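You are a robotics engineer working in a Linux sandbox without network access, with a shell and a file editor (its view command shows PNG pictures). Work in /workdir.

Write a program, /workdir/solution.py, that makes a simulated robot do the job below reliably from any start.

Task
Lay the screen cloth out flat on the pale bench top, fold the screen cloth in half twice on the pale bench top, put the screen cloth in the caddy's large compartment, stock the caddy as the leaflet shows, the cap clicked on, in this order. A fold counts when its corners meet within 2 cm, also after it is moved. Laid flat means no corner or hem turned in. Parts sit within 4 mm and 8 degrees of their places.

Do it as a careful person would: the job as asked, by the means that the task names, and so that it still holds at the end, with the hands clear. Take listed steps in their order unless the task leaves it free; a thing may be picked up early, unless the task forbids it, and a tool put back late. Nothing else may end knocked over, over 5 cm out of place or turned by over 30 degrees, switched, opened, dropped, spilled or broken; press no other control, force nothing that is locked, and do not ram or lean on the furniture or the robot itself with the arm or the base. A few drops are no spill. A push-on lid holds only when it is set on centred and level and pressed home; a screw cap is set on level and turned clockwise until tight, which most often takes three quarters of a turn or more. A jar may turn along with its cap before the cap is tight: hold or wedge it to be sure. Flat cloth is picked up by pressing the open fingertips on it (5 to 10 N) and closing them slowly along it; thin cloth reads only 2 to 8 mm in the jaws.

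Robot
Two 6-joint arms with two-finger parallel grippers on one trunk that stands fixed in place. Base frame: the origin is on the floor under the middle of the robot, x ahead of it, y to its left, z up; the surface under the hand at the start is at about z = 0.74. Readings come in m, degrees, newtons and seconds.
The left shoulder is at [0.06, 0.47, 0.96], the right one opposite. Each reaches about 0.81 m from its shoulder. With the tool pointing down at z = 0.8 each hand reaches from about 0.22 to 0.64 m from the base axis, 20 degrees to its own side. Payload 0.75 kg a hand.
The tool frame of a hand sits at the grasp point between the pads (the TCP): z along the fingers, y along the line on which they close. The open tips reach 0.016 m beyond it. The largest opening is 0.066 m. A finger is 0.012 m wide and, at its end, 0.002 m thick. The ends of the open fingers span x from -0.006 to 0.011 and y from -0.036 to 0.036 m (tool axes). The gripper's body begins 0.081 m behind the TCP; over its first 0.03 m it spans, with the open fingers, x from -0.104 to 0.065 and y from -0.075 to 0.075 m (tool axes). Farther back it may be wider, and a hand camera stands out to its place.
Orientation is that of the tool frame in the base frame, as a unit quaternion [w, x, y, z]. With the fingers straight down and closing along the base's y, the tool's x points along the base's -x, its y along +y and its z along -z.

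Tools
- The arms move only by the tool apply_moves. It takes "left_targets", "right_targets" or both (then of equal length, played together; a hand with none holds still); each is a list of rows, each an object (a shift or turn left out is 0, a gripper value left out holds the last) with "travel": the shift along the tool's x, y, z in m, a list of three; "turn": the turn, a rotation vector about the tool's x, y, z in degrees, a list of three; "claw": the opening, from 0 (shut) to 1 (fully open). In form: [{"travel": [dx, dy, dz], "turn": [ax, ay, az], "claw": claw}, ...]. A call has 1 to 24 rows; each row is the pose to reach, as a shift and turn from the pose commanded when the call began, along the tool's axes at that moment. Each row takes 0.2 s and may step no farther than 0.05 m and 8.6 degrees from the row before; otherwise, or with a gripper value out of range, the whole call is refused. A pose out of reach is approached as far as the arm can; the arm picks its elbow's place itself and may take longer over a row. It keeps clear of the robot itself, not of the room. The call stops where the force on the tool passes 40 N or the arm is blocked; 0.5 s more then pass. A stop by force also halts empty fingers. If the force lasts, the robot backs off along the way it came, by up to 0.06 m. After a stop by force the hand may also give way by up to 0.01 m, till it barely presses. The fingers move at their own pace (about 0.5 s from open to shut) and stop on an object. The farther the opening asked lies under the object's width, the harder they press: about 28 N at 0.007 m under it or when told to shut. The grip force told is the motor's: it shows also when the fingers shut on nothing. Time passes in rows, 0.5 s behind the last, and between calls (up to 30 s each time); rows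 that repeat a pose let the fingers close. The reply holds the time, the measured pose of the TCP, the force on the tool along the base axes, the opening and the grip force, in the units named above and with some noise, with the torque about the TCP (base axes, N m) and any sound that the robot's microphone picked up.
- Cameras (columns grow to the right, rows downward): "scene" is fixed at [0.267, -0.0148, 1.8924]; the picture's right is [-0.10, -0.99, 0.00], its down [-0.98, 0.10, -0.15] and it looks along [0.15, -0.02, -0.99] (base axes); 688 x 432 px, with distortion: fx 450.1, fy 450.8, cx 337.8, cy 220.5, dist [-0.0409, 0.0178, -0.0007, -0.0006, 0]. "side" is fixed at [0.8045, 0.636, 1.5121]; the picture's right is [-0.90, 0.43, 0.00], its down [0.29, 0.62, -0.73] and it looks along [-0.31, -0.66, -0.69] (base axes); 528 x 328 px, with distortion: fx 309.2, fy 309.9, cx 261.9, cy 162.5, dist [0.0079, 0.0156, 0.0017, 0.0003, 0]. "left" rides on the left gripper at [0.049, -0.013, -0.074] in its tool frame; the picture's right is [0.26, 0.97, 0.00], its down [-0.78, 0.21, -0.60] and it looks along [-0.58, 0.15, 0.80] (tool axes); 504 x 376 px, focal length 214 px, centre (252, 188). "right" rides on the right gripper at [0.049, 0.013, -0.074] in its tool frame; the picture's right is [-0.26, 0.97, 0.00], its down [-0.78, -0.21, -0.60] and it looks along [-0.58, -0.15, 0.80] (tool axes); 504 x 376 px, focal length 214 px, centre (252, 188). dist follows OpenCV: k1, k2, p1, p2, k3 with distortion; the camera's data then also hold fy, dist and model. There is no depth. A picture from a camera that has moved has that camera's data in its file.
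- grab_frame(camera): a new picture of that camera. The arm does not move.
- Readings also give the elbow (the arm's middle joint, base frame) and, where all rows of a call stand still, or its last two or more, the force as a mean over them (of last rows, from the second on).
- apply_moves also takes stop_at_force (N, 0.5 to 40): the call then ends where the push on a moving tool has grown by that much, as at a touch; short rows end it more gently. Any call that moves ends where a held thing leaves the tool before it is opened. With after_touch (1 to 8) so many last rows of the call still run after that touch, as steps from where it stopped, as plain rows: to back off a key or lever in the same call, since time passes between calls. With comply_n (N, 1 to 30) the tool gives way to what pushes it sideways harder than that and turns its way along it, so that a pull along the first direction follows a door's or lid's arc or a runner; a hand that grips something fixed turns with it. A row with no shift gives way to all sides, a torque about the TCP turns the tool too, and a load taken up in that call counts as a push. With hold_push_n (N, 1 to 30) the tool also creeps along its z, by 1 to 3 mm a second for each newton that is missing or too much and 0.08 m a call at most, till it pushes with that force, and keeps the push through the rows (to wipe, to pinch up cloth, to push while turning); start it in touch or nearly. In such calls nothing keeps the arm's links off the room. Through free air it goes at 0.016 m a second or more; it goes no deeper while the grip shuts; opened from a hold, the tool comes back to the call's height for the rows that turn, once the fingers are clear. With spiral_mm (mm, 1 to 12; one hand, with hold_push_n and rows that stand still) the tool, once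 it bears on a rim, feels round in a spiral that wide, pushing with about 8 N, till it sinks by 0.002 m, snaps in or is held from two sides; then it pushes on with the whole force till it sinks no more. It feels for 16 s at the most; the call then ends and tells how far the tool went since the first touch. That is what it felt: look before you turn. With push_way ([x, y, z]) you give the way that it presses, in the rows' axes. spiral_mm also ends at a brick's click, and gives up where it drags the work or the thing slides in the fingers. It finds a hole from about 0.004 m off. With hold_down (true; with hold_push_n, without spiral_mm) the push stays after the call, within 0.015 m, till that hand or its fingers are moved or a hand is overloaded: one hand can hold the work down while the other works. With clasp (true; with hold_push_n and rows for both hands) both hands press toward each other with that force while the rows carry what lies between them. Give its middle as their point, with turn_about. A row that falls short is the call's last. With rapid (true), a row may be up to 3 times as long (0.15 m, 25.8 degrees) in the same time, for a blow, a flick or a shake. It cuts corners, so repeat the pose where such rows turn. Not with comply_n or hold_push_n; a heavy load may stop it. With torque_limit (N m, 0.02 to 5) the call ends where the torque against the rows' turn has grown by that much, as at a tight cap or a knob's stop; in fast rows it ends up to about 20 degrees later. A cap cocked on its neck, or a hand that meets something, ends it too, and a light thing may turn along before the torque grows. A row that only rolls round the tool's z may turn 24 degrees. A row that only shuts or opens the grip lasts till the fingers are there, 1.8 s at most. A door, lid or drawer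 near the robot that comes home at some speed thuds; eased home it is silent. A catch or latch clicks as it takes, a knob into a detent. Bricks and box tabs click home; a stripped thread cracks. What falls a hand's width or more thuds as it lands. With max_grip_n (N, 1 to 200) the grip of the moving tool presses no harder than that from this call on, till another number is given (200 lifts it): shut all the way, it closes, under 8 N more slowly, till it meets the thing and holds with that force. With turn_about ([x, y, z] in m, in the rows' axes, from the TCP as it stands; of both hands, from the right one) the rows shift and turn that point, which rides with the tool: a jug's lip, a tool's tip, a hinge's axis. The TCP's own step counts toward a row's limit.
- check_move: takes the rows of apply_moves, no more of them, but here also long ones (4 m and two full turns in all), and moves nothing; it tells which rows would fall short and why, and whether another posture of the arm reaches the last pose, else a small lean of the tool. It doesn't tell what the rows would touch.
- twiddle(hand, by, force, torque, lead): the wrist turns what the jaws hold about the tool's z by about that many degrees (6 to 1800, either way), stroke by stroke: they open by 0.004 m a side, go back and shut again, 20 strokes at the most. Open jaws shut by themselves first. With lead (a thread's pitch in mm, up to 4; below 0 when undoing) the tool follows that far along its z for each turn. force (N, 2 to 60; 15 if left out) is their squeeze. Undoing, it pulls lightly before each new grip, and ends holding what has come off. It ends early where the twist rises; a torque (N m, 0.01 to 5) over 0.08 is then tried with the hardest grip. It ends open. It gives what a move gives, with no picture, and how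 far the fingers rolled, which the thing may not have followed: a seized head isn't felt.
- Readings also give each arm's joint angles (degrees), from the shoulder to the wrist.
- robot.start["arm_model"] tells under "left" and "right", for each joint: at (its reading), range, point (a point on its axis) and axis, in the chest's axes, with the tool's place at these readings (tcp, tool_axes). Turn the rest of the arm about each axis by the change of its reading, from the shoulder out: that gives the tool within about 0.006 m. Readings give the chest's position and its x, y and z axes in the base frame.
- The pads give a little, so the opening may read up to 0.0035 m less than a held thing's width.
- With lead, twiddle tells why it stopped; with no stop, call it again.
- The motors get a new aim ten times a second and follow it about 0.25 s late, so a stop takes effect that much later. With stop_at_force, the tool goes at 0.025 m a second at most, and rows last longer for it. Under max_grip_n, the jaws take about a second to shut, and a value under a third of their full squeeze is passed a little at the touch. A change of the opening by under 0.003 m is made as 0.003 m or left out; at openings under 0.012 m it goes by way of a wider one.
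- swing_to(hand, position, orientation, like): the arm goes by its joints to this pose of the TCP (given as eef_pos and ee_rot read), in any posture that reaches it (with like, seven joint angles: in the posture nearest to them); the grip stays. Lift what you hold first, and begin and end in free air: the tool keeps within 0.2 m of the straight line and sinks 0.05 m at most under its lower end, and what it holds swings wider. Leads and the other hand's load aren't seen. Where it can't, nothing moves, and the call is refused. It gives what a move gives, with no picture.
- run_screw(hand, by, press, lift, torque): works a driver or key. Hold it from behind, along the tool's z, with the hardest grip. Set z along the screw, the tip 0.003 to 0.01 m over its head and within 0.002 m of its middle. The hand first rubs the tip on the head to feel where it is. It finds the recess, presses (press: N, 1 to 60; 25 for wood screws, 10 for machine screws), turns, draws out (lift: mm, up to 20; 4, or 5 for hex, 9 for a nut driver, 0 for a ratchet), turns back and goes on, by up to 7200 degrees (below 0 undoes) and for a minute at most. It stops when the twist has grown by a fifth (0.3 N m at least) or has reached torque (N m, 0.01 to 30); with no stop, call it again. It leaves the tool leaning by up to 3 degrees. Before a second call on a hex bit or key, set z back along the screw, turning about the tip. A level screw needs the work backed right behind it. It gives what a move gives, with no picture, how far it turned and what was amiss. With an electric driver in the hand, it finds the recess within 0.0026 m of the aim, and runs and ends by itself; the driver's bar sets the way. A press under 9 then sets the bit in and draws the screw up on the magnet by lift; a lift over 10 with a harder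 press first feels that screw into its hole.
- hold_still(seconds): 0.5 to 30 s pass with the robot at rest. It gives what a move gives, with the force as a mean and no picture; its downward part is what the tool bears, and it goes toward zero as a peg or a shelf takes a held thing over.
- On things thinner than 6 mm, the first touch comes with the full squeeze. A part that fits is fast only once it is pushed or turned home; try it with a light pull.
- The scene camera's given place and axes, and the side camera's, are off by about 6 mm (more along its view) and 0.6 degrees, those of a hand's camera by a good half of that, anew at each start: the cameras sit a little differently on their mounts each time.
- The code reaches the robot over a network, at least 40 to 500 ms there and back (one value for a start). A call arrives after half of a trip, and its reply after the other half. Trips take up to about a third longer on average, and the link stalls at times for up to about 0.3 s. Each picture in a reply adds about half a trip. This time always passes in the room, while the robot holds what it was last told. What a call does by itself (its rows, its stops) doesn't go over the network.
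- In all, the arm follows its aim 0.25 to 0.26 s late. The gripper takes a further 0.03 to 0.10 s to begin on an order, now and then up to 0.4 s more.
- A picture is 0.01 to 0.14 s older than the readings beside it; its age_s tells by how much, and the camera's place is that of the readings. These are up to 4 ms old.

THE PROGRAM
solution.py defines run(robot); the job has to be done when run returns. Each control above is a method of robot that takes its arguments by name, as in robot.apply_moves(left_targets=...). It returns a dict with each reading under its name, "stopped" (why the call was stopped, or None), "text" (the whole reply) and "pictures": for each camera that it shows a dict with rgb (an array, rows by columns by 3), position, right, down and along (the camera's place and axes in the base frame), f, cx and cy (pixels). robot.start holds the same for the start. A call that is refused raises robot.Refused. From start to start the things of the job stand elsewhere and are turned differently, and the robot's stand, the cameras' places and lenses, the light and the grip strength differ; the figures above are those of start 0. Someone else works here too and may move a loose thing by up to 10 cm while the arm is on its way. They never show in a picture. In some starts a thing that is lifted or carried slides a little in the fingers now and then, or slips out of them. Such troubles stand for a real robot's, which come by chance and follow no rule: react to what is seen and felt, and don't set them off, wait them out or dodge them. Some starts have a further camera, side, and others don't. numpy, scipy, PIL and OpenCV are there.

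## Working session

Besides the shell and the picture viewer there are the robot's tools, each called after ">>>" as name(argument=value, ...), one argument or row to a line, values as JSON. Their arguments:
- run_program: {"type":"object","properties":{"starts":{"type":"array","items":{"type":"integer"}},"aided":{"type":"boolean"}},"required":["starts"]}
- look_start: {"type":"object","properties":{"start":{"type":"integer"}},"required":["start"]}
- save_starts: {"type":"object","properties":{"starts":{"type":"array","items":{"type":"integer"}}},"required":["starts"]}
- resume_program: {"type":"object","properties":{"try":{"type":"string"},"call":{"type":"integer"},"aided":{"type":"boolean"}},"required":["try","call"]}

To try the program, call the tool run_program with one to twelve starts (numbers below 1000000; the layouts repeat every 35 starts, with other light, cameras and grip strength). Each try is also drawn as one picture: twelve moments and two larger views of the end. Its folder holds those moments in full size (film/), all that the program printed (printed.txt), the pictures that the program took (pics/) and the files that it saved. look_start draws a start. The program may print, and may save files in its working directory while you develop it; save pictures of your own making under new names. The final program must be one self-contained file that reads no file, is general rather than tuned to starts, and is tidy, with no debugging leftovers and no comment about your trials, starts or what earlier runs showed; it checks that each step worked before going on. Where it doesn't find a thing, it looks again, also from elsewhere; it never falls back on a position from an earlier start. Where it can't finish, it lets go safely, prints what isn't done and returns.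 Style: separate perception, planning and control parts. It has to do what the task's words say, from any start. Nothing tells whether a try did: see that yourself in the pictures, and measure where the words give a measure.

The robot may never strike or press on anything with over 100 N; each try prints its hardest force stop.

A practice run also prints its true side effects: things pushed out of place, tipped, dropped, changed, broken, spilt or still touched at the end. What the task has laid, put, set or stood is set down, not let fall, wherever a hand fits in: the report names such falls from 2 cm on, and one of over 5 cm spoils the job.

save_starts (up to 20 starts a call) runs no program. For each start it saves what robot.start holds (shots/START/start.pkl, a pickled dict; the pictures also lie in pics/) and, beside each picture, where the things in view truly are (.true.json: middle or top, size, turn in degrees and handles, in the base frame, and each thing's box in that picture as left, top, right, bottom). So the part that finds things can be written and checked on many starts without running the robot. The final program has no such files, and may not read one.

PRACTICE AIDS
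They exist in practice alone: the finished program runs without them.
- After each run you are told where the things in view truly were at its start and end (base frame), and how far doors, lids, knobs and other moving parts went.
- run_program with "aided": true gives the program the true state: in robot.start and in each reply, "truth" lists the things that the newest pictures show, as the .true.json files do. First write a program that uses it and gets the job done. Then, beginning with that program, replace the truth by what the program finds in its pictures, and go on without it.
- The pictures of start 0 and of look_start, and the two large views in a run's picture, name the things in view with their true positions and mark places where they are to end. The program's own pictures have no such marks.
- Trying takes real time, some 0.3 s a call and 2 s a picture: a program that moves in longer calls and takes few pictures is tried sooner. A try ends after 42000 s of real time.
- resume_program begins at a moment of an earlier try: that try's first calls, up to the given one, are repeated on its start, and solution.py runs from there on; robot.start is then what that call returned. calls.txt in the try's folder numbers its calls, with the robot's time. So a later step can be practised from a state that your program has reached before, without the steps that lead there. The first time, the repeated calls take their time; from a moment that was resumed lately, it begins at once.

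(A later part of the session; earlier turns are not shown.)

```bash
cd /workdir; cat src/31_plan_hands.py src/33_plan_cloth.py src/63_cloth_jobs.py
```

```text
# ======================================================================================
# Planning: pinches, and ways for one or two hands that hold the cloth
# ======================================================================================

PINCH_OPENING = 0.035
ROW_STEP = 0.03
WRIST_REACH = 0.592


def lean_to_reach(side, tips, hand=HAND + TIP[2], reach=WRIST_REACH):
    """How far the fingers must lean away from the shoulder to bring their tips to these points; 180 out of reach."""
    way = np.asarray(tips) - SHOULDER[side]
    share = (length(way) ** 2 + hand ** 2 - reach ** 2) / (2 * hand * length(way))
    lean = np.degrees(np.arctan2(way[..., 2], length(way[..., :2])) + np.arcsin(np.clip(share, -1, 1)))
    return np.where(share < 0.99, lean, 180.0)


def reaching(errors, tip, yaw, tilt=0.0):
    """A pose with the fingers tilted towards the heading yaw, and leaning outwards no more than they must; or None."""
    radial = rot_z(heading(tip - SHOULDER[errors.side]))
    axes = radial.T @ hand_axes(yaw, tilt)
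    out, across, up = axes[:, 2] * (HAND + TIP[2])
    least = lean_to_reach(errors.side, tip, np.hypot(out, up), np.sqrt(WRIST_REACH ** 2 - across ** 2))
    for lean in np.arange(max(least - np.degrees(np.arctan2(out, -up)), 0), 95, 2.0):
        pose = Pose.with_tip(tip, radial @ rot_y(-lean) @ axes)
        if reach_left(errors, pose) > 1.5:
            return pose
    return None


def level_tilt(side, tip, yaw):
    """The least tilt with which level fingertips reach a point; 0 if there is none."""
    tilts = np.array(sorted(range(-32, 42, 2), key=abs))
    wrists = [Pose.with_tip(tip, hand_axes(yaw, tilt)).point([0, 0, -HAND]) for tilt in tilts]
    return float(tilts[np.argmax(length(np.array(wrists) - SHOULDER[side]) < WRIST_REACH)])


def filled_in(keys, turning=6.0):
    """Rows from key to key; a key is x, y, z, a heading, and anything else that changes evenly."""
    keys = np.array(keys, float)
    counts = np.maximum(length(np.diff(keys[:, :3], axis=0)) / ROW_STEP, abs(np.diff(keys[:, 3])) / turning).astype(int) + 1
    return np.vstack([np.linspace(a, b, count + 1)[1:] for a, b, count in zip(keys, keys[1:], counts)])


def hand_path(errors, rows):
    """Poses for rows of x, y, z, yaw and tilt; None if one is out of reach."""
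    path = []
    for row in rows:
        path.append(reaching(errors, np.array(row[:3]), *row[3:]))
        if path[-1] is None:
            return None
    return path


def bar_tip(side, key):
    """Where a hand's tips are for a key of the bar: the middle, heading and length of the line from left to right."""
    return np.r_[key[:2] + MIRROR[side] * key[4] / 2 * direction(key[3]), key[2]]


def bar_paths(errors, keys, twists):
    """Poses of both hands for keys of the bar. Near the bench the fingertips are level, where they can be."""
    paths = {}
    tilts = [[level_tilt(side, bar_tip(side, key), key[3] + twists[side]) * (key[2] < BENCH_Z + 0.05) for side in SIDES]
             for key in np.array(keys)]
    rows = filled_in(np.c_[keys, tilts])
    for i, side in enumerate(SIDES):
        paths[side] = hand_path(errors[side], [[*bar_tip(side, row), row[3] + twists[side], row[5 + i]] for row in rows])
        if paths[side] is None:
            return None
    return paths


def paths_clear(paths, solids, margin=0.003):
    """Whether there are paths, and hands with shut fingers keep clear of each other and of the solids on them."""
    if paths is None or None in paths.values():
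        return False
    some = {side: path[::-2] for side, path in paths.items()}
    return (all(clearance(hand_balls(pose, 0.004), solids) > margin for path in some.values() for pose in path)
            and (len(some) == 1 or paths_apart(some) > 0.008))


@dataclass
class Spot:
    """A place on the cloth to pinch. The fingers raise a ridge with this heading, give or take the slack."""
    place: np.ndarray
    ridge: float
    slack: float = 30.0
    opening: float = PINCH_OPENING


@dataclass
class Pinch:
    """A way to pinch a spot with both fingertips on the bench."""
    place: np.ndarray
    yaw: float
    tilt: float
    opening: float
    cost: float = 0.0

    def above(self, height):
        """The pose with the fingertips' lowest edge so high over the bench."""
        lowest = 0.005 * abs(np.sin(np.radians(self.tilt)))
        return Pose.with_tip(at_height(self.place, BENCH_Z + height + lowest), hand_axes(self.yaw, self.tilt))

    def key(self, height):
        return [*self.place, BENCH_Z + height, self.yaw, self.tilt]

    def possible(self, errors, solids):
        return (all(reach_left(errors, self.above(height)) > 1 for height in (-0.004, 0.035))
                and reaching(errors, at_height(self.place, SAFE_Z), self.yaw, self.tilt) is not None
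                and all(clearance(hand_balls(self.above(height), self.opening + 0.004), solids) > 0.003
                        for height in (0, 0.03, 0.07)))


def pinches(errors, spot, solids):
    """The ways for one hand to pinch a spot, best first."""
    found, radial = [], heading(spot.place - SHOULDER[errors.side][:2])
    if lean_to_reach(errors.side, at_height(spot.place, BENCH_Z)) > 42:
        return found
    for flip, off in itertools.product((0, 180), np.arange(-90, 90, 15.0)):
        yaw = radial + wrap(spot.ridge + flip + off - radial)
        least = level_tilt(errors.side, at_height(spot.place, BENCH_Z), yaw)
        for tilt in (least, least + np.copysign(12, least)) if abs(off) <= spot.slack else ():
            option = Pinch(spot.place, yaw, tilt, spot.opening, (off / 40) ** 2 + (tilt / 35) ** 2 + ((yaw - radial) / 200) ** 2)
            if abs(tilt) < 42 and option.possible(errors, solids):
                found.append(option)
                break
    return sorted(found, key=lambda option: option.cost)


def pinch_pairs(errors, spots, solids):
    """The ways to pinch two spots, the first with the left hand, best first."""
    left = pinches(errors["left"], spots[0], solids)
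    right = pinches(errors["right"], spots[1], solids) if left else []
    for pair in sorted(itertools.product(left, right), key=lambda pair: pair[0].cost + pair[1].cost):
        if arms_apart({side: option.above(0) for side, option in zip(SIDES, pair)}) > 0.015:
            yield dict(zip(SIDES, pair))


def bar_between(grips, height=0.0):
    """The key of the bar between two pinches, and each hand's yaw against it."""
    left, right = (grips[side].place for side in SIDES)
    way = -90 + wrap(heading(right - left) + 90)
    return np.r_[(left + right) / 2, BENCH_Z + height, way, length(right - left)], {side: grips[side].yaw - way for side in SIDES}


def trail(hang, end=0.008):
    """Ways back from the end, and heights, along which a hanging cloth first grazes the bench and is then paid out."""
    return np.array([(hang + 0.045, hang + 0.01), (hang - 0.015, hang - 0.01), (0.02, end + 0.017), (0.0, end)])


def trail_keys(end, way, hang, *rest, last=0.008):
    """Keys that lay a hanging cloth down behind fingertips that travel towards the heading way."""
    return np.array([[*(end - back * direction(way)), BENCH_Z + height, *rest] for back, height in trail(hang, last)])


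def lay_sites(bench, sides, gap, hang, ways, shape):
    """Costs, ends and headings for laying the cloth down, best first. The shape is its outline about the end: (ahead, left)."""
    grid = Grid(bench.place(0.02, 0.84), bench.place(0.42, 0.26), 0.0125)
    ends, solids, sites = grid.xy.reshape(-1, 2), [bench.tray, bench.caddy, *bench.standing()], []
    outline = resampled(np.array(shape), 0.03)
    for way, cost in ways.items():
        cloth = ends[:, None] + outline @ rot_z(way)[:2, :2].T
        room = np.min([solid.beside(cloth) - 0.06 * (solid.top > CARRY_Z) for solid in solids]
                      + [cloth[..., 0] - bench.corner[0] + 0.012, bench.corner[0] + 0.46 - cloth[..., 0]], axis=(0, 2))
        cost = cost + (np.maximum(0.022 - room, 0) / 0.012) ** 2
        for side, (back, height) in itertools.product(sides, trail(hang)[[0, 3]]):
            tips = ends - back * direction(way) + [0, -MIRROR[side] * gap / 2] @ rot_z(wrap(way, 180))[:2, :2].T
            lean = np.maximum(lean_to_reach(side, at_height(tips, BENCH_Z + height)), 0)
            cost = cost + (lean / (25 if back == 0 else 60)) ** 2 + 50 * (lean > (42 if back == 0 else 90))
            cost = cost + (np.maximum(tips[:, 0] - bench.corner[0] - 0.44, 0) / 0.01) ** 2 + (np.maximum(0.23 - tips[:, 0], 0) / 0.02) ** 2
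        sites += [(cost[i], ends[i], way) for i in np.argsort(cost)[:40:5]]
    return sorted(sites, key=lambda site: site[0])


# ======================================================================================
# Planning: spreading the cloth
# ======================================================================================

TUNE = dict(inset=0.023, side=0.013, out=0.5, press=1.0, last=0.008)
HEM_GAP = CLOTH_SIDE - 0.024      # between two pinches at the ends of a hem
TOWARDS = {180 + turn: (turn / 25) ** 2 for turn in range(-40, 41, 10)}
AWAY = {turn: (turn / 25) ** 2 for turn in range(-40, 41, 10)}


def tip_spot(cloth, tip, ridge, slack, inset=0.027):
    return Spot(cloth.points[tip] - inset * cloth.outward(tip), ridge, slack)


def hem_spots(cloth, tips):
    """Spots by two tips. At a square corner the pinch lies close to the side, clear of the hem between them."""
    ends = cloth.points[list(tips)]
    full = np.array([cloth.full_corner(tip) for tip in tips])
    ends = np.where(length(full - ends)[:, None] < 0.009, (full + ends) / 2, ends)
    along = unit(ends[1] - ends[0])
    inward = np.array([-along[1], along[0]]) * np.sign(np.cross(np.r_[along, 0], np.r_[cloth.middle - ends[0], 0])[2])
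    spots = []
    for tip, end, way in zip(tips, ends, (along, -along)):
        spot, square = tip_spot(cloth, tip, heading(along), 75), end + TUNE['side'] * way + TUNE['inset'] * inward
        spots.append(replace(spot, place=square) if cloth.depth(square)[0] > 0.009 else spot)
    return spots


def tip_doubt(cloth, tip):
    """What speaks against a tip of the outline being one of the cloth's corners."""
    near, far = cloth.angles(0.018)[tip], cloth.angles(0.045)[tip]
    return (max(near - 105, 0) / 18) ** 2 + (max(far - 100, 0) / 22) ** 2


def tip_pairs(cloth, last_held):
    """Pairs of tips with what speaks against them: the ends of a hem are best, opposite corners next."""
    pairs = []
    for tips in itertools.combinations(cloth.tips()[:8], 2):
        ends = cloth.points[list(tips)]
        span = length(ends[1] - ends[0])
        hem = ((span - 0.287) / (0.022 if span > 0.287 else 0.04)) ** 2 + min((cloth.bulge(*tips) / 0.025) ** 2, 2.5)
        diagonal = 3.5 + ((span - 0.4) / 0.07) ** 2 + 10 * (cloth.area > 0.62 * CLOTH_SIDE ** 2)
        held = (cdist(ends, last_held) < 0.06).any(1).sum()
        pairs.append((min(hem, diagonal) + sum(tip_doubt(cloth, tip) for tip in tips) + (0, 0.5, 3)[held], tips))
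    return sorted(pairs, key=lambda pair: pair[0])


def plan_two_hands(errors, bench, last_held):
    """The best two pinches for stretching the cloth; or None."""
    cloth, solids = bench.cloth, bench.solids()
    best = (7.0 if cloth.area < 0.62 * CLOTH_SIDE ** 2 else 14.0, None)
    for cost, tips in tip_pairs(cloth, last_held):
        for order in (tips, tips[::-1]) if cost < best[0] else ():
            for grips in itertools.islice(pinch_pairs(errors, hem_spots(cloth, order), solids), 6):
                total = cost + 0.3 * sum(grip.cost for grip in grips.values())
                if total < best[0] and paths_clear(raising_bar(errors, bench, grips)[0], solids):
                    best = total, grips
    log('pairs', [(round(float(c), 1), mm(cloth.points[t[0]]), mm(cloth.points[t[1]])) for c, t in tip_pairs(cloth, last_held)[:3]], 'best %.1f' % best[0])  #D
    return best[1]


def raising_bar(errors, bench, grips):
    """Paths that lift the cloth by two pinches and bring it before the robot, and the bar's key there."""
    key, twists = bar_between(grips, 0.035)
    top = np.array([bench.corner[0] / 2 + 0.31, bench.work_area().middle[1] / 2 + 0.05, BENCH_Z + 0.34, -90, key[4]])
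    halfway = np.r_[0.6 * key[:2] + 0.2 * (bench.cloth.middle + top[:2]), BENCH_Z + 0.2, key[3:]]
    return bar_paths(errors, [key, halfway, top], twists), top


def plan_bar_lay(errors, bench, key, twists, hang, ways, shape, last=0.008):
    """Paths that take a cloth that hangs from two hands down to the bench; None if there are none."""
    best = np.inf, None
    for cost, end, way in lay_sites(bench, SIDES, key[4], hang, ways, shape)[:30]:
        keys = trail_keys(end, way, hang, wrap(way, 180) - 90, key[4], last=last)
        over = np.r_[keys[0, :2], max(keys[0, 2], min(key[2], keys[0, 2] + 0.03)), keys[0, 3:]]
        ending = bar_paths(errors, keys[[-1, -1]], twists) if cost < best[0] else None
        cost += sum((path[-1].axes[2, 1] / 0.08) ** 2 for path in ending.values()) if ending else np.inf
        if cost < best[0] and paths_clear(paths := bar_paths(errors, [key, over, *keys], twists), bench.solids()):
            best = cost, paths
            log('site', mm(end), way, 'hang', hang, 'cost %.1f' % cost)  #D
    return best[1]


def sheet_shape(gap, hang, ahead=0.035):
    """The outline of a cloth that trails behind a bar: a triangle behind a long bar, else a rectangle."""
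    half = gap / 2 + 0.012
    back = 0.03 if gap > 0.33 else half
    return [(ahead, half), (-hang, back), (-hang, -back), (ahead, -half)]


def plan_one_hand(errors, bench, last_held, tries):
    """A pinch at a tip, and a path that lets the cloth hang from it and lays it out as a strip; or None."""
    cloth, solids, options = bench.cloth, bench.solids(), []
    tips = cloth.tips(widest=170)
    for tip, side in itertools.product(tips[:8], SIDES):
        spot = tip_spot(cloth, tip, heading(cloth.outward(tip)) + 90, 90, 0.025 + 0.006 * min(tries, 3))
        held_before = len(last_held) and length(last_held - spot.place).min() < 0.04
        merit = length(cloth.points[tip] - cloth.middle) / 0.05 - tip_doubt(cloth, tip) - 3 * held_before
        options += [(0.3 * grip.cost - merit, side, grip) for grip in pinches(errors[side], spot, solids)[:3]]
    hang = 0.385
    for _, side, grip in sorted(options, key=lambda option: option[0]):
        ways = {-MIRROR[side] * way: ((way - 70) / 25) ** 2 for way in range(30, 101, 10)}
        for _, end, way in lay_sites(bench, [side], 0, hang, ways, [(0.02, 0), (-0.25, 0.07), (-hang, 0), (-0.25, -0.07)])[:12]:
            top = at_height(cloth.middle, BENCH_Z + hang + 0.13)
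            yaw = heading(end - SHOULDER[side][:2]) if abs(wrap(grip.yaw - heading(top - SHOULDER[side]))) < 100 else grip.yaw
            keys = trail_keys(end, way, hang, yaw, 0, last=0.012)
            rising = [grip.key(0.035), [*(grip.place + top[:2]) / 2, BENCH_Z + 0.17, grip.yaw, 0], [*top, yaw, 0],
                      [*(keys[0, :2] + top[:2]) / 2, top[2] - 0.02, yaw, 0]]
            paths = {side: hand_path(errors[side], filled_in([*rising, *keys]))}
            if paths_clear(paths, solids):
                log('strip', side, mm(grip.place), round(grip.yaw), grip.tilt, mm(end), way)  #D
                return {side: grip}, paths
    return None


# ======================================================================================
# The job: the cloth
# ======================================================================================

def stretch_and_lay(rig, bench, grips):
    """Lift the cloth by two pinches, pull it taut and lay it down; give the places where it was let go.
    The cloth trails on the side of the hands on which it lay, or else the hem between them would be turned in."""
    paths, key = raising_bar(rig.errors, bench, grips)
    start, twists = bar_between(grips)
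    beyond = (bench.cloth.middle - start[:2]) @ direction(start[3] + 90)
    pinch(rig, grips)
    follow(rig, paths)
    key = stretch(rig, key, twists)
    by_hem = abs(key[4] - HEM_GAP) < 0.03
    hang = 0.275 if by_hem else 0.21 if key[4] > 0.33 else 0.29
    clog('hang')  #D
    ways = TOWARDS if key[4] < 0.33 and beyond > 0 else AWAY
    paths = plan_bar_lay(rig.errors, bench, key, twists, hang, ways, sheet_shape(key[4], hang), TUNE['last'])
    if paths is None:
        raise Mishap("there is no way to lay the cloth down")
    follow(rig, paths)
    log('lay end', 'by_hem', by_hem, 'towards' if ways is TOWARDS else 'away', [round(float(path[-1].axes[2, 1]), 2) for path in paths.values()], TUNE)  #D
    if by_hem and all(abs(path[-1].axes[2, 1]) < 0.09 for path in paths.values()):
        smooth_out(rig, direction(180 if ways is TOWARDS else 0))
    return release(rig, SIDES)


def hang_and_lay(rig, grips, paths):
    pinch(rig, grips)
    follow(rig, paths)
    return release(rig, list(grips))


def lay_flat(rig, bench):
    """Work on the cloth till it lies flat."""
    last_held, mishaps = np.zeros((0, 2)), 0
    for attempt in range(12):
        scene = clear_room(rig, bench)
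        if bench.cloth is None:
            raise Trouble("the cloth cannot be seen")
        csnap(scene, bench, 'f%d' % attempt, last_held)  #D
        if lies_flat(bench.cloth):
            return
        try:
            two = plan_two_hands(rig.errors, bench, last_held)
            one = None if two else plan_one_hand(rig.errors, bench, last_held, mishaps)
            if not one and not two:
                raise Trouble("no hand can get at the cloth")
            last_held, mishaps = stretch_and_lay(rig, bench, two) if two else hang_and_lay(rig, *one), 0
        except Mishap as mishap:
            log('MISHAP', mishap)  #D
            mishaps += 1
            put_down_anyhow(rig, bench)
    raise Trouble("the cloth could not be laid out flat")
```

```bash
cd /workdir; cat src/22_cloth_view.py src/24_bench.py src/30_plan_base.py src/60_setup.py
```

```text
# ======================================================================================
# Perception: the cloth's outline
# ======================================================================================

CLOTH_SIDE = 0.294
CLOTH_Z = BENCH_Z + 0.002


def yellowness(view):
    """How much less blue than the bench top each warm pixel is: 0 on the wood, up to 0.6 on the cloth."""
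    if "yellow" not in view.cache:
        tint = tints(view)
        warm = (tint[..., 0] > -0.16) & (tint[..., 0] < 0.24) & (tint[..., 2] > -1.3)
        view.cache["yellow"] = (1 - np.exp(-tint[..., 1])) * warm
    return view.cache["yellow"]


def cloth_mask(view, grid, z=CLOTH_Z):
    """The cloth on a map. Its sheen makes some folds pale, so the border is set by the yellow next to it."""
    yellow = remap(yellowness(view), grid.pixels(view, z))
    pixel = (view.pose.place[2] - z) / view.focal[0] / grid.cell
    rough = yellow > 0.13
    mask = shrink(rough, 2.2 * pixel) | (rough & (yellow > 0.5 * cv2.dilate(yellow, disc(2.5 * pixel))))
    return grow(shrink(mask, 0.002 / grid.cell), 0.002 / grid.cell), yellow


def polygon_area(points):
    x, y = points.T
    return 0.5 * float(x @ np.roll(y, -1) - y @ np.roll(x, -1))


def resampled(ring, step):
    """Evenly spaced points along a closed line."""
    ring = np.vstack([ring, ring[:1]])
    way = np.r_[0, np.cumsum(length(np.diff(ring, axis=0)))]
    marks = np.linspace(0, way[-1], max(int(way[-1] / step), 8), endpoint=False)
    return np.stack([np.interp(marks, way, ring[:, k]) for k in range(2)], -1)


class Outline:
    """The cloth's outline on the bench, anticlockwise."""
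    STEP = 0.002

    def __init__(self, points):
        self.points = resampled(points if polygon_area(points) > 0 else points[::-1], self.STEP)
        self.area = polygon_area(self.points)
        moments = cv2.moments(self.points.astype(np.float32) * 1000)
        self.middle = np.array([moments["m10"], moments["m01"]]) / moments["m00"] / 1000

    def along(self, index, way):
        """The point so far along the outline from the point with that index."""
        return self.points[(index + int(round(way / self.STEP))) % len(self.points)]

    def nearest(self, point):
        return int(length(self.points - point[:2]).argmin())

    def depth(self, points):
        """How far inside the outline each point lies; negative outside."""
        ring = (self.points * 1000).astype(np.float32)
        return np.array([cv2.pointPolygonTest(ring, (float(x), float(y)), True)
                         for x, y in np.atleast_2d(points)[:, :2] * 1000]) / 1000

    def angles(self, span):
        """The inner angle at each point, between the points span before and behind it."""
        index = np.arange(len(self.points))
        back, ahead = self.along(index, -span) - self.points, self.along(index, span) - self.points
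        return np.degrees(np.arctan2(ahead[:, 0] * back[:, 1] - ahead[:, 1] * back[:, 0], (back * ahead).sum(1))) % 360

    def tips(self, span=0.03, widest=135):
        """The indices of the outline's sharp points, sharpest first."""
        angles, reach = self.angles(span), int(span / self.STEP)
        around_each = np.min([np.roll(angles, shift) for shift in range(-reach, reach + 1)], axis=0)
        return sorted(np.flatnonzero((angles <= around_each) & (angles < widest)), key=lambda i: angles[i])

    def outward(self, index, span=0.03):
        """The direction in which the outline points at a tip, or faces on an edge."""
        chord = unit(self.points[index] - self.along(index, -span)) + unit(self.along(index, span) - self.points[index])
        return unit([chord[1], -chord[0]])

    def bulge(self, first, second):
        """How far the outline strays from the straight line between two of its points, on the straighter side."""
        low, high = sorted((first, second))
        along = unit(self.points[high] - self.points[low])
        off = abs((self.points - self.points[low]) @ [-along[1], along[0]])
        return float(min(off[low:high + 1].max(), np.r_[off[high:], off[:low + 1]].max()))

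    def corners(self):
        """The indices of the four points that lie farthest into the corners of the smallest box round the outline."""
        angle = cv2.minAreaRect(self.points.astype(np.float32) * 1000)[2]
        return [int((self.points @ direction(angle + 45 + 90 * k)).argmax()) for k in range(4)]

    def full_corner(self, index, near=0.035, far=0.09):
        """Where the straight stretches of outline before and behind a corner would meet."""
        normals, offsets = [], []
        for sign in (-1, 1):
            stretch = np.array([self.along(index, sign * way) for way in np.arange(near, far, self.STEP)])
            normals.append(np.linalg.svd(stretch - stretch.mean(0))[2][1])
            offsets.append(normals[-1] @ stretch.mean(0))
        return np.linalg.lstsq(normals, offsets, rcond=None)[0]

    def full_corners(self):
        return np.array([self.full_corner(index) for index in self.corners()])

    def sides(self):
        """The lengths of the sides between those corners, and how far the outline strays from each."""
        corners = self.corners()
        pairs = list(zip(corners, corners[1:] + corners[:1]))
        return np.array([(length(self.points[a] - self.points[b]), self.bulge(a, b)) for a, b in pairs]).T


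def lies_flat(cloth):
    """Whether the outline is that of the whole square, with all its corners and hems out."""
    corners = cloth.full_corners()
    return (cloth.area > 0.93 * CLOTH_SIDE ** 2 and length(corners - np.roll(corners, 1, 0)).min() > CLOTH_SIDE - 0.017
            and cloth.depth(corners).min() > -0.0085 and cloth.sides()[1].max() < 0.012)


def see_cloth(view, floor_at, z=CLOTH_Z):
    """The outline of the largest yellow patch on the bench, or None."""
    grid = Grid(np.array([0.1, -0.75]), np.array([0.9, 0.65]), 0.001)
    mask, yellow = cloth_mask(view, grid, z)
    patches = [patch for patch in blobs(mask, smallest=6000)
               if np.percentile(yellow[patch], 90) > 0.25 and (floor_at(grid.xy[patch]) > 0).mean() > 0.6]
    if not patches:
        return None
    ring = max(cv2.findContours(patches[0].astype(np.uint8), cv2.RETR_EXTERNAL, cv2.CHAIN_APPROX_NONE)[0], key=len)
    return Outline(grid.place(ring[:, 0, ::-1].astype(float)))


# ======================================================================================
# Perception: the caddy's sockets, and what is known of the bench
# ======================================================================================

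BENCH_WIDTH, WIDTH_IN_USE = 1.24, 1.06      # leads lie along the right end
LINING = 0.004                    # the floors of the tray and the caddy lie this high above the bench
TRAY = Solid(np.zeros(2), BENCH_Z + 0.018, half=(0.04, 0.125))
CADDY = Solid(np.zeros(2), BENCH_Z + 0.036, half=(0.14, 0.106))
COMPARTMENT = Solid(np.array([-0.036, 0.0]), BENCH_Z + LINING, half=(0.1, 0.101))
SOCKETS = {     # from left to right as the leaflet has them: place in the caddy, height and middle radius of the rim
    BOTTLE: ((0.103, 0.0762), 0.0357, 0.021), BRUSH: ((0.103, 0.0282), 0.0357, 0.0103),
    TUBE: ((0.103, -0.0148), 0.0357, 0.0155), BULB: ((0.103, -0.072), 0.0252, 0.0175)}
TRUNK = [Solid(np.zeros(2), 0.843, half=(0.16, 0.284)), Solid(np.zeros(2), 0.808, half=(0.189, 0.5)),
         *(Solid(SHOULDER[side][:2], 0.885, 0.121) for side in SIDES)]      # what the arms keep clear of by themselves
COLLAR = 0.103                    # the height on the bottle of the collar over which the cap goes
CAP_SEAT = 0.0925                 # the height on the bottle of the cap's lower edge when it is on


def rim_points(caddy, part, wider=0.0):
    place, height, radius = SOCKETS[part]
    circle = np.array([direction(angle) for angle in range(0, 360, 8)])
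    return at_height(caddy.place(place) + (radius + wider) * circle, BENCH_Z + height)


def rim_in_view(view, caddy, part):
    """Which points of a socket's rim the picture shows."""
    pixels = view.project(rim_points(caddy, part))
    return view.inside(pixels, 3) & (sample(view.hidden, pixels) == 0)


def fit_sockets(view, caddy, part, empty):
    """The caddy moved to where the empty sockets' rims shine, one of them best; and how clearly that one shows."""
    shade = np.log(blur(view.rgb.mean(2), 0.6) + 4)
    moved = lambda x: replace(caddy, middle=caddy.middle + x)

    def shine(box, which):
        hole, inner, outer, beside = (sample(shade, view.project(rim_points(box, which, wider)))
                                      for wider in (-0.0022, -0.0008, 0.0008, 0.0022))
        steps = (inner - hole).clip(-0.1, 0.3) + (outer - beside).clip(-0.1, 0.3)
        return (steps * rim_in_view(view, box, which)).mean()

    everywhere = itertools.product(np.arange(-0.015, 0.0151, 0.0015), repeat=2)
    rough = max(everywhere, key=lambda x: sum(shine(moved(x), which) for which in empty))
    best = moved(climb(lambda x: shine(moved(x), part), rough, [0.001, 0.001]))
    return best, shine(best, part)


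class Bench:
    """What is known of the bench top and the things on it."""

    def __init__(self, scene):
        self.corner = find_bench_corner(scene)
        self.tray = self.caddy = self.cloth = None
        self.loose, self.seated = {}, []
        self.failed = {part: [] for part in PARTS}          # the ways to handle each part that have not worked
        self.update(scene)
        if self.caddy is None or self.tray is None:
            raise Trouble("the caddy and the tray are not both in view")

    def place(self, back, right):
        """The point so far behind the bench's front edge and so far from its left edge."""
        return self.corner + [back, -right]

    def floor_at(self, places):
        """The height on which a part would rest; 0 off the part of the bench that is in use."""
        places = np.asarray(places)[..., :2]
        in_use = (abs(places - self.place(0.23, WIDTH_IN_USE / 2)) < [0.23, WIDTH_IN_USE / 2]).all(-1)
        lined = sum(box.beside(places) < 0 for box in (self.tray, self.caddy) if box)
        return in_use * (BENCH_Z + LINING * lined)

    def seat(self, part):
        """The part in its place in the caddy."""
        foot = at_height(self.caddy.place(SOCKETS[BOTTLE if part is CAP else part][0]), BENCH_Z + LINING)
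        return Sighting(part, foot + (part is CAP) * CAP_SEAT * UP, UP)

    def without_seated(self, view, but=None):
        for part in self.seated:
            view = view if part is but else hide(view, self.seat(part), margin=4)
        return view

    def in_seat(self, view, part):
        """The part, if a picture from close by shows it in its place."""
        seat = self.seat(part)
        seen = fit_seated(self.without_seated(view, but=part) if part is not CAP else view, seat, CADDY.top)
        log('in_seat', part.name, mm(seen.middle - seat.middle), 'tilt %.1f score %.2f' % (seen.tilt, seen.score), true_part(RIG[0], part))  #D
        shot(view, 'seat', seen.pieces())  #D
        return seen if seen.score > 0.42 and length(seen.middle - seat.middle) < 0.007 and seen.tilt < 7 else None

    def work_area(self, margin=0.0):
        """The part of the bench that the work on the cloth needs."""
        return Solid(self.place(0.25, 0.68), 0, margin, (0.3, 0.34))

    def in_the_way(self):
        """The loose parts that stand in the work area or by the cloth."""
        near_cloth = lambda sighting: self.cloth is not None and self.cloth.depth(sighting.balls()).max() > -0.045
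        return [part for part, sighting in self.loose.items() if (part is not BRUSH or not self.tray.beside(sighting.foot) < 0)
                and (self.work_area().beside(sighting.middle) < 0 or near_cloth(sighting))]

    def note_caddy(self, caddy):
        self.caddy = replace(caddy, yaw=wrap(caddy.yaw, 180))

    def update(self, scene):
        """Take in a picture of the scene camera. The slim brush is too faint in it, but its ring is on the tray."""
        tray, caddy = find_box(scene, TRAY, "tray", self.floor_at), find_box(scene, CADDY, "grey", self.floor_at)
        if caddy and (not self.caddy or length(caddy.middle - self.caddy.middle) > 0.012):
            self.note_caddy(caddy)
        if tray and (not self.tray or length(tray.middle - self.tray.middle) > 0.012):
            if not self.tray or BRUSH in self.loose and length(self.loose[BRUSH].foot[:2] - self.tray.middle) < 0.02:
                self.loose[BRUSH] = resting(BRUSH, tray.middle, BENCH_Z + LINING)
            self.tray = tray
        self.cloth = see_cloth(scene, self.floor_at)
        wanted = [part for part in PARTS if part is not BRUSH and part not in self.seated]
        self.loose.update(find_parts(self.without_seated(scene), self.floor_at, wanted, self.loose, least=0.2))

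    def update_from_hand(self, view, part):
        """Look for a part in a picture of a hand's camera."""
        wanted = [other for other in ([BOTTLE] if part is CAP else []) + [part] if other not in self.seated]
        found = find_parts(self.without_seated(view), self.floor_at, wanted, self.loose, least=0.33)
        for q, f in found.items(): log('hand sees', q.name, mm(f.foot), 'tilt %.0f col %.2f crisp %.2f' % (f.tilt, f.score, crispness(view, f, 2)), true_part(RIG[0], q))  #D
        self.loose.update(found)
        return found.get(part)

    def fixtures(self):
        """The robot's trunk, the leaflet that leans away at the back, the wall on the right, and the leads."""
        back = [Solid(self.place(depth + 0.3, BENCH_WIDTH / 2), BENCH_Z + top, half=(0.3, BENCH_WIDTH / 2))
                for depth, top in ((0.475, 0.07), (0.51, 0.15), (0.55, 0.3))]
        return TRUNK + back + [Solid(self.place(0.3, BENCH_WIDTH + 0.3), 2.0, half=(1.0, 0.3)),
                               Solid(self.place(0.45, 1.15), BENCH_Z + 0.012, half=(0.21, 0.07))]

    def caddy_solids(self):
        caddy = self.caddy
        return caddy.hollow(BENCH_Z + LINING) + [Solid(caddy.place((0.0655, 0)), caddy.top, 0.0015, (0, caddy.half[1]), caddy.yaw)] + [
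            Solid(caddy.place(place), BENCH_Z + height, radius + 0.001) for place, height, radius in SOCKETS.values()]

    def standing(self, without=()):
        sightings = [sighting for sighting in (*self.loose.values(), *map(self.seat, self.seated)) if sighting.part not in without]
        return [solid for sighting in sightings for solid in sighting.solids()]

    def solids(self, without=()):
        return self.fixtures() + self.tray.hollow(BENCH_Z + LINING) + self.caddy_solids() + self.standing(without)


# ======================================================================================
# Planning: reach, room and ways through free air
# ======================================================================================

JOINT_LIMITS = np.array([[-165, 165], [-98, 67.5], [20, 170], [-120, 120], [12, 120], [-168, 168]])
SAFE_Z = BENCH_Z + 0.16           # empty fingertips at this height pass over all that stands near


def reach_left(errors, pose):
    """How many degrees the tightest joint has to spare at a pose; negative out of reach."""
    joints = errors.motor_angles(pose)
    return float(min((joints - JOINT_LIMITS[:, 0]).min(), (JOINT_LIMITS[:, 1] - joints).min()))


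def ball_box(low, high, radius):
    """Balls (x, y, z, radius) that fill a box."""
    ticks = [np.linspace(a + radius, b - radius, int(np.ceil((b - a) / radius / 1.3))) for a, b in zip(low, high)]
    return np.array([[*centre, radius * 1.1] for centre in itertools.product(*ticks)])


HAND_BALLS = np.vstack([ball_box([-0.042, -0.075, -0.125], [0.042, 0.075, -0.081], 0.02),
                        ball_box([-0.04, -0.04, -0.2], [0.04, 0.04, -0.125], 0.035),
                        ball_box([-0.116, -0.026, -0.145], [-0.04, 0.026, -0.085], 0.025),
                        ball_box([0.03, -0.03, -0.11], [0.068, 0.03, -0.066], 0.018), [[0, 0, -HAND, 0.042]]])


def hand_balls(pose, opening):
    """The hand as balls (x, y, z, radius) in the base frame. The fingers taper towards their tips."""
    rise = np.array([0.002, 0.008, 0.015, 0.024, 0.035, 0.048, 0.063, 0.08])
    radius = 0.002 + 0.19 * rise
    fingers = [np.c_[TIP[0] + edge * 0.004 + 0 * rise, sign * (opening / 2 + radius), TIP[2] - rise, radius]
               for sign in (-1, 1) for edge in (-1, 1)]
    balls = np.vstack([*fingers, HAND_BALLS])
    return np.c_[pose.point(balls[:, :3]), balls[:, 3]]


def arm_balls(side, pose, opening=FULL_OPENING):
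    joints, wrist = inverse(side, pose), pose.place - HAND * pose.axes[:, 2]
    elbow = SHOULDER[side] + rot_z(MIRROR[side] * joints[0]) @ rot_y(joints[1]) @ UPPER_ARM
    return np.vstack([hand_balls(pose, opening), np.c_[np.linspace(wrist, elbow, 7), np.full(7, 0.042)]])


def arms_apart(poses):
    left, right = (arm_balls(side, poses[side]) for side in SIDES)
    return float((cdist(left[:, :3], right[:, :3]) - left[:, 3:] - right[:, 3]).min())


def clearance(balls, solids):
    """The least distance between the balls and the solids, as far as it is under 0.03."""
    low, high = (balls[:, :3] - balls[:, 3:]).min(0), (balls[:, :3] + balls[:, 3:]).max(0)
    middle, extent = (low + high)[:2] / 2, length(high[:2] - low[:2]) / 2
    near = [solid for solid in solids if solid.top > low[2] - 0.03
            and np.hypot(*(solid.middle[:2] - middle)) < extent + np.hypot(*solid.half) + solid.radius + 0.03]
    return min([float((solid.distance(balls[:, :3]) - balls[:, 3]).min()) for solid in near], default=0.03)


def polar_pose(side, azimuth, reach, z, lean=0.0, twist=0.0):
    """A pose at an azimuth (towards the robot's middle) and a reach from the shoulder."""
    yaw = MIRROR[side] * azimuth
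    return Pose(at_height(SHOULDER[side][:2] + reach * direction(yaw), z),
                hand_axes(yaw, lean) @ rot_z(-MIRROR[side] * twist))


def stowed(side):
    """Over the robot's own base, where the hand hides nothing of the bench."""
    return polar_pose(side, 88, 0.24, 1.04)


def paths_apart(paths):
    """The least distance between the arms as they follow their paths row by row."""
    count = max(len(path) for path in paths.values())
    return min(arms_apart({side: path[min(row, len(path) - 1)] for side, path in paths.items()}) for row in range(count))


def transit(starts, goals, speed):
    """Paths that take the hands to their goals, one waiting for the other where they would meet."""
    paths = {side: around(side, starts[side], goals[side], speed) if side in goals else [starts[side]] for side in SIDES}
    options = [paths] + [{**paths, side: [starts[side]] * wait + paths[side]} for wait in (4, 8, 16, 32) for side in goals]
    for option in options:
        if paths_apart(option) > 0.015:
            return {side: option[side] for side in goals}
    return None


# ======================================================================================
# The job: getting ready
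# ======================================================================================

SURVEY_POSES = {        # azimuth, reach, height, lean, twist
    "left": [(58, 0.42, 0.97, 0, -20), (48, 0.54, 0.95, 0, 30), (45, 0.62, 0.94, 25, -30), (35, 0.48, 0.94, -10, -60),
             (20, 0.42, 0.94, 0, 60), (25, 0.32, 0.95, 10, 0), (60, 0.56, 0.94, 20, -70), (38, 0.46, 0.98, -15, 70)],
    "right": [(50, 0.40, 0.97, 0, -20), (48, 0.54, 0.95, 0, 30), (45, 0.62, 0.94, 25, -30), (28, 0.52, 0.92, -10, -50),
              (10, 0.50, 0.92, 0, 60), (25, 0.32, 0.92, 10, 0), (30, 0.56, 0.90, 15, -70), (35, 0.44, 0.96, -15, 70)]}


def get_ready(rig):
    """Clear the scene camera's view and calibrate the cameras and arms on the bench top."""
    for side in SIDES:
        here = rig.arms[side].pose
        rig.swing(side, Pose(at_height(here.place, max(here.place[2], 1.0)), hand_axes(0)))
    rig.travel({side: stowed(side) for side in SIDES}, openings={side: FULL_OPENING for side in SIDES})
    scene, views = rig.look("scene", 3), {side: [] for side in SIDES}
    given = scene.pose
    for attempt in range(2):
        for side in SIDES:
            for azimuth, reach, z, lean, twist in SURVEY_POSES[side]:
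                rig.travel({side: polar_pose(side, azimuth - 6 * attempt, reach - 0.04 * attempt, z, lean, twist)})
                views[side].append(rig.look(side))
            rig.travel({side: stowed(side)})
        scene.pose, errors = given, {side: ArmErrors(side) for side in SIDES}
        misfit = calibrate(scene, views, errors)
        if misfit < 6:
            rig.scene_pose = scene.pose
            for side in SIDES:
                rig.arms[side].errors = errors[side]
            return scene
    raise Trouble("the cameras could not be calibrated on the bench top")
```

```bash
cd /workdir; cat src/62_part_jobs.py dev/dbg.py dev/t4.py dev/e31.py dev/sum4.py dev/show2.py
```

```text
# ======================================================================================
# The job: clearing room and stocking the caddy
# ======================================================================================

SEARCH_POSES = [("left", 5, 0.33), ("left", 5, 0.5), ("left", 35, 0.5), ("left", 45, 0.34),
                ("right", 55, 0.4), ("right", 35, 0.5), ("right", 5, 0.42), ("right", -15, 0.3)]


def survey(rig, bench):
    """Look at the whole bench with the arms out of the way."""
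    rig.stow(*SIDES)
    scene = rig.look("scene", 2)
    bench.update(scene)
    return scene


def locate(rig, bench, part):
    """Where a part is; if that is not known, look for it from above and then with the hands' cameras."""
    if part not in bench.loose:
        survey(rig, bench)
    for side, azimuth, reach in SEARCH_POSES:
        if part not in bench.loose:
            rig.fetch(side, polar_pose(side, azimuth, reach, 0.97), FULL_OPENING)
            bench.update_from_hand(rig.look(side), part)
    if part not in bench.loose:
        raise Trouble(f"the {part.name} cannot be found")
    return bench.loose[part]


def handle(rig, bench, part, plan, finish):
    """Take a part and finish with it as told. After a mishap, stand it somewhere if it is still held."""
    handler = Handler(rig, bench, part, plan)
    try:
        handler.take()
        finish(handler)
        return True
    except Mishap as mishap:
        log('MISHAP', mishap)  #D
        bench.failed[part].append(plan)
        rescue(handler)
        return False


def rescue(handler):
    """Stand a held part on a free spot close by; failing that, lower it where it is."""
    errors, part = handler.arm.errors, handler.part
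    try:
        if handler.held and handler.view:
            here = handler.held.carried(handler.grip, handler.arm.goal).foot
            handler.go_to(handler.arm.goal.shifted(UP * max(OVER_CADDY_Z - here[2], 0.035 * (part is CAP))))
            for spot in free_spots(handler.bench, part, [], lambda spots: length(spots - here[:2])):
                for _, yaw in grasps(errors, spot, handler.plan.lean, narrow_opening(part), handler.bench.solids()):
                    handler.plan = replace(handler.plan, put_yaw=yaw)
                    if can_turn(errors, handler.arm.goal, handler.pose_for(at_height(spot.foot, CARRY_Z))):
                        return handler.set_down(spot.foot)
    except Mishap as mishap:
        log('MISHAP in rescue', mishap)  #D
    try:
        if handler.held:
            handler.lower(handler.arm.pose.tip[2] - BENCH_Z)
    except Mishap:
        pass
    handler.let_go()


def shift_part(rig, bench, part, keep_out, cost):
    """Bring a part to the cheapest free spot that a hand can reach; False if there is no way."""
    plan = plan_shift(rig.errors, bench, locate(rig, bench, part), keep_out, cost)
    if plan:
        handle(rig, bench, part, plan, Handler.stand_up if plan.goal.standing else Handler.lay_down)
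    return plan is not None


def make_way(rig, bench, part, keep_out):
    """Move the nearest neighbour of a part that no hand can get at."""
    here = bench.loose[part].middle[:2]
    apart = {other: length(sighting.middle[:2] - here) for other, sighting in bench.loose.items() if other is not part}
    return any(shift_part(rig, bench, other, keep_out + [Solid(here, 0, radius=0.17)], lambda spots: length(spots - here))
               for other in sorted(apart, key=lambda other: (other is BRUSH, apart[other])) if apart[other] < 0.16)


def clear_room(rig, bench):
    """Stand the parts aside that are in the way of the work on the cloth; give the last picture of the bench."""
    left_out = []
    for _ in range(12):
        scene = survey(rig, bench)
        in_way = [part for part in bench.in_the_way() if part not in left_out]
        if not in_way:
            break
        part = max(in_way, key=lambda part: bench.loose[part].middle[1])
        here, keep_out = bench.loose[part].middle[:2], [bench.work_area(0.09)]
        if not shift_part(rig, bench, part, keep_out, lambda spots: length(spots - here) - spots[:, 1]):
            left_out.append(part)
    return scene


def stock_part(rig, bench, part):
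    """Put one part in its place, by way of the middle of the bench if the right hand cannot reach it."""
    relay = lambda spots: length(spots - [bench.corner[0] + 0.14, -0.06])
    for _ in range(12):
        survey(rig, bench)
        sighting, rig.heard = locate(rig, bench, part), ""
        plan = sighting.standing and plan_transfer(rig.errors["right"], bench, sighting, [bench.seat(part)], bench.failed[part])
        if plan and plan.cost < 8:
            if handle(rig, bench, part, plan, Handler.put_on_bottle if part is CAP else Handler.seat):
                seen = bench.in_seat(rig.look("right"), part)
                if seen:
                    bench.seated.append(part)
                    return click_cap(rig, seen) if part is CAP else None
        elif not shift_part(rig, bench, part, [], relay) and not make_way(rig, bench, part, []):
            raise Trouble(f"no hand can get at the {part.name}")
    raise Trouble(f"the {part.name} could not be put in its place")


def click_cap(rig, cap):
    if "snap" not in rig.heard and not any(press_cap(rig, cap.at(CAP.height)) for _ in range(3)):
        raise Trouble("the cap does not click on")
import pickle, time, os, traceback
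from PIL import Image
np.set_printoptions(precision=4, suppress=True, linewidth=250)
T0=time.time(); NP=[0]; RIG=[None]; TRUTH={}
def mm(a): return np.round(1000*np.asarray(a,float),1).tolist()
def log(*a):
    r=RIG[0]
    with open('log.txt','a') as f: print('[%d t%.0f]'%(r.robot.n,r.reply['t']) if r else '',*a,file=f)
def thing(rig,name): return TRUTH.get(name)
def true_part(rig,part):
    t=TRUTH.get(part.name)
    return 'TRUE(%s foot %.1f tilt %s%s)'%(mm(t['centre'][:2]),1000*t['foot_top_z'][0],t['tilt'],'' if t['n']==rig.robot.n else ' old') if t else 'TRUE?'
def shot(view,tag,pieces=(),k=1):
    im=np.ascontiguousarray(np.clip(view.rgb,0,255).astype(np.uint8))
    for P,c in pieces: cv2.polylines(im,[cv2.convexHull((view.project(P).clip(-2000,2000)*16).astype(np.int32))],True,(255,0,255),1,cv2.LINE_AA,4)
    Image.fromarray(im).save('s%03d_%s.jpg'%(RIG[0].robot.n,tag),quality=92)
def pack(v): return dict(rgb=np.clip(v.rgb+0.5,0,255).astype(np.uint8),place=v.pose.place,axes=v.pose.axes,focal=v.focal,centre=v.centre,dist=v.distortion,hidden=v.hidden)
def state(rig):
    return dict(scene=(rig.scene_pose.place,rig.scene_pose.axes),arms={s:dict(e=a.errors.values,cmd=(a.command.place,a.command.axes),aim=a.aim,way=a.way,trim=a.trim,opening=a.opening) for s,a in rig.arms.items()})
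def load_state(rig,name):
    d=pickle.load(open(name,'rb')); rig.scene_pose=Pose(*d['scene'])
    for s,a in rig.arms.items():
        v=d['arms'][s]; a.errors.values=v['e']; a.command=Pose(*v['cmd']); a.aim=v['aim']; a.way=v['way']; a.trim=v['trim']; a.opening=v['opening']; a.in_step=True
    rig.robot.n=d['n']; return d
class Counted:
    def __init__(s,robot,base=0): s._r=robot; s.n=base; s.start=robot.start; s.Refused=robot.Refused; s.note(robot.start)
    def note(s,r):
        for t in r.get('truth') or []: TRUTH[t['name']]={**t,'n':s.n}
    def __getattr__(s,k):
        f=getattr(s._r,k)
        def g(**kw):
            r=f(**kw); s.n+=1; s.note(r); L=r['text'].split('\n'); i=[j for j,l in enumerate(L) if l.startswith('chest axes')]
            note=[l for l in L[i[0]+1:] if not l.startswith('stops so far')] if i else []
            if note or r.get('stopped'): log('NOTE',k,' | '.join(note)[:400],'STOPPED',r.get('stopped'),{a:b for a,b in r.items() if 'sound' in a or 'hear' in a})
            return r
        return g
def begin(robot,path=None):
    rig=RIG[0]=Rig(Counted(robot))
    if path: rig.extra=load_state(rig,'/workdir/runs/'+path)
    return rig
def checkpoint(rig,name,**extra):
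    rig.take(rig.robot.hold_still(seconds=0.5))
    pickle.dump({**state(rig),'n':rig.robot.n,**extra},open(name+'.pkl','wb')); log('CHECKPOINT',name,'real %.0f'%(time.time()-T0))
def top_view(view,marks=(),lo=(0.2,-0.6),hi=(0.75,0.5),cell=0.0015,outline=None):
    g=Grid(np.array(lo),np.array(hi),cell); im=np.clip(cv2.remap(view.rgb.astype(np.float32),g.pixels(view),None,cv2.INTER_CUBIC),0,255).astype(np.uint8)
    if outline is not None: cv2.polylines(im,[(g.index(outline.points)[:,::-1]*16).astype(np.int32)],True,(0,0,255),1,cv2.LINE_AA,4)
    for k,m in enumerate(marks):
        p=tuple(int(v) for v in g.index(np.array(m))[::-1]); cv2.circle(im,p,3,(255,0,0),1); cv2.putText(im,str(k),(p[0]+4,p[1]-4),0,.4,(255,0,0),1)
    return im
def top(rig,tag,view=None,extra=(),**kw):
    view=view or rig.look('scene'); c=TRUTH.get('screen cloth') or {}
    Image.fromarray(top_view(view,list(c.get('own_corners',[]))+list(extra),**kw)).save('s%03d_%s_top.jpg'%(rig.robot.n,tag),quality=92)
    return view
def keep(view,tag,h=None):
    rig=RIG[0]; d=dict(view=pack(view),truth={k:v for k,v in TRUTH.items()},n=rig.robot.n)
    if h is not None:
        hand=h.arm.pose; g=h.held.carried(h.grip,hand)
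        d.update(part=h.part.name,side=h.side,hand=(hand.place,hand.axes),guess=(g.foot,g.axis),width=h.arm.width,seated=[p.name for p in h.bench.seated],caddy=(h.bench.caddy.middle,h.bench.caddy.yaw))
    pickle.dump(d,open('k%03d_%s.pkl'%(rig.robot.n,tag),'wb'))
def tc():
    t=TRUTH.get('screen cloth'); return np.array(t['own_corners'])
def clog(tag):
    t=TRUTH.get('screen cloth')
    if t: C=tc(); log(tag,'corners',np.round(C*1000).astype(int).tolist(),'gaps',np.round(1000*length(C[:,None]-C[None])[np.triu_indices(4,1)]).astype(int).tolist(),'open',t['lies_open'],'top',t['top_z'],'' if t['n']==RIG[0].robot.n else 'old')
def csnap(scene,bench,tag,extra=()):
    rig=RIG[0]; o=bench.cloth; clog(tag)
    if o is None: return
    l,b=o.sides(); log(tag,'area %.3f'%(o.area/CLOTH_SIDE**2),'sides',mm(l),'bulge',mm(b),'ang',o.angles(0.018)[o.corners()].round().tolist())
    top(rig,tag,scene,lo=bench.place(-0.02,1.04),hi=bench.place(0.46,0.08),cell=0.0016)
    pickle.dump(dict(view=pack(scene),outline=o.points,truth=dict(TRUTH),held=np.array(extra),corner=bench.corner,tray=(bench.tray.middle,bench.tray.yaw),caddy=(bench.caddy.middle,bench.caddy.yaw)),open('c%03d_%s.pkl'%(rig.robot.n,tag),'wb'))
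import random
def run(robot):
    rig=begin(robot); bench=Bench(get_ready(rig)); checkpoint(rig,'ready')
    random.seed(int(1e4*abs(bench.corner[0]*7+bench.corner[1]))); last_held,mishaps=np.zeros((0,2)),0
    try:
      for attempt in range(13):
        scene=clear_room(rig,bench); csnap(scene,bench,'f%d'%attempt,last_held)
        log('FLAT',lies_flat(bench.cloth),'miss',mm(-bench.cloth.depth(bench.cloth.full_corners())))
        if lies_flat(bench.cloth): checkpoint(rig,'flat%d'%attempt)
        if attempt==12: break
        TUNE.update(inset=random.choice([0.022,0.03]),side=random.choice([0.013,0.019]),out=random.choice([0,0.5]),press=random.choice([1.0,4.0]))
        try:
            two=plan_two_hands(rig.errors,bench,last_held); one=None if two else plan_one_hand(rig.errors,bench,last_held,mishaps)
            last_held,mishaps=stretch_and_lay(rig,bench,two) if two else hang_and_lay(rig,*one),0
        except Mishap as m:
            log('MISHAP',m); mishaps+=1; put_down_anyhow(rig,bench)
    except Exception: log(traceback.format_exc())
def hold_pinch(rig,grips,force=6,rows=8):
    over = {side: reaching(rig.arms[side].errors, at_height(grip.place, SAFE_Z), grip.yaw, grip.tilt) for side, grip in grips.items()}
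    rig.travel(over, openings={side: grip.opening for side, grip in grips.items()})
    rig.glide({side: grip.above(0.002) for side, grip in grips.items()}, 0.15, max_grip_n=200)
    r=rig.play({s:[rig.arms[s].goal]*(rows+8) for s in grips},{s:np.r_[[g.opening]*5,np.linspace(g.opening,0,rows+1)] for s,g in grips.items()},hold_push_n=force)
    log(r['text'][-700:])
    log('pinched', {side: (mm(grip.place), round(grip.yaw), grip.tilt, rig.arms[side].width, mm(rig.arms[side].pose.tip - grip.above(0).tip), round(float(rig.arms[side].force[2]))) for side, grip in grips.items()})
def both(rig,tag):
    for s in SIDES: shot(rig.look(s),tag+'_'+s[0])
def run(robot):
    rig=begin(robot,'041_start14/flat5.pkl'); scene=survey_scene=rig.look('scene',2); bench=Bench(scene)
    for k,(op,inset) in enumerate(((0.035,0.022),(0.055,0.036),(0.05,0.012))):
        scene=survey(rig,bench); csnap(scene,bench,'f%d'%k)
        F=bench.cloth.full_corners(); near=sorted(F,key=lambda p:p[0])[:2]; L,R=sorted(near,key=lambda p:-p[1]); al=unit(R-L); inw=np.array([-al[1],al[0]])
        spots=[Spot(L+0.016*al+inset*inw,heading(al),5,op),Spot(R-0.016*al+inset*inw,heading(al),5,op)]
        grips=next(pinch_pairs(rig.errors,spots,bench.solids()))
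        hold_pinch(rig,grips); both(rig,'%da'%k)
        rig.play({s:[rig.arms[s].goal]*2}if False else {s:[rig.arms[s].goal.shifted(UP*0.01*i) for i in (1,2,3,4)] for s in SIDES})
        log('after lift',{s:mm(rig.arms[s].pose.tip-rig.arms[s].goal.tip) for s in SIDES})
        for s in SIDES: rig.resume(s)
        rig.glide({s:grips[s].above(0.08).shifted(np.r_[0.06*inw,0]) for s in SIDES}); both(rig,'%db'%k)
        rig.glide({s:grips[s].above(0.025).shifted(np.r_[0.02*inw,0]) for s in SIDES})
        rig.glide({s:grips[s].above(0.0) for s in SIDES},speed=0.06); both(rig,'%dc'%k)
        rig.grip({s:op/2 for s in SIDES},rows=4); both(rig,'%dd'%k)
        rig.grip({s:op+0.005 for s in SIDES},rows=4)
        rig.glide({s:grips[s].above(0.03) for s in SIDES}); both(rig,'%de'%k)
    csnap(survey(rig,bench),bench,'f9')
import sys,re,glob
for d in sorted(glob.glob('/workdir/runs/%s_start*'%sys.argv[1]),key=lambda d:int(d.split('start')[-1])):
    print('==',d.split('start')[-1]); act=''
    for l in open(d+'/log.txt'):
        l=re.sub(r'np.float64|np.True_|array','',l)
        if m:=re.search(r'\] (f\d+) corners.*open ([\d.]+)',l): head='%s %s open %s'%(act,m[1],m[2]); act=''
        elif m:=re.search(r'FLAT (\w+) miss (.*)',l): print('  ',head,'FLAT' if m[1]=='True' else '',[round(x) for x in eval(m[2])])
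        elif 'strip' in l: act+='strip '
        elif m:=re.search(r'taut ([\d.]+)',l): act+='gap %.0f '%float(m[1])
        elif m:=re.search(r'lay end by_hem (\w*) (\w+) (\[.*\]) (\{.*\})',l): t=eval(m[4]); act+='%s %s i%.0f s%.0f o%.1f p%.0f'%(m[2],m[3],t['inset']*1e3,t['side']*1e3,t['out'],t['press'])
        elif 'MISHAP' in l: act+='MISHAP '+l.split('MISHAP')[1][-40:].strip()
        elif 'Error' in l or 'Trouble' in l: print(l.strip()[:150])
import sys,glob,os
from util import *
# usage: show2.py RUN 'starts' pattern cols  (crops of top pictures)
run=sys.argv[1]; ims=[]; labs=[]
for s in sys.argv[2].split():
    for f in sorted(sum([glob.glob(f'/workdir/runs/{run}_start{s}/'+p) for p in sys.argv[3].split(',')],[])):
        im=np.array(Image.open(f).convert('RGB')); a,b=(int(v) for v in (sys.argv[5] if len(sys.argv)>5 else '60,480').split(','))
        k=float(sys.argv[6]) if len(sys.argv)>6 else 0.75
        ims.append(cv2.resize(im[:,a:b],None,fx=k,fy=k,interpolation=cv2.INTER_AREA if k<1 else cv2.INTER_CUBIC)); labs.append(s+':'+os.path.basename(f)[5:-8])
sheet(ims,int(sys.argv[4]),'a',labs)
```

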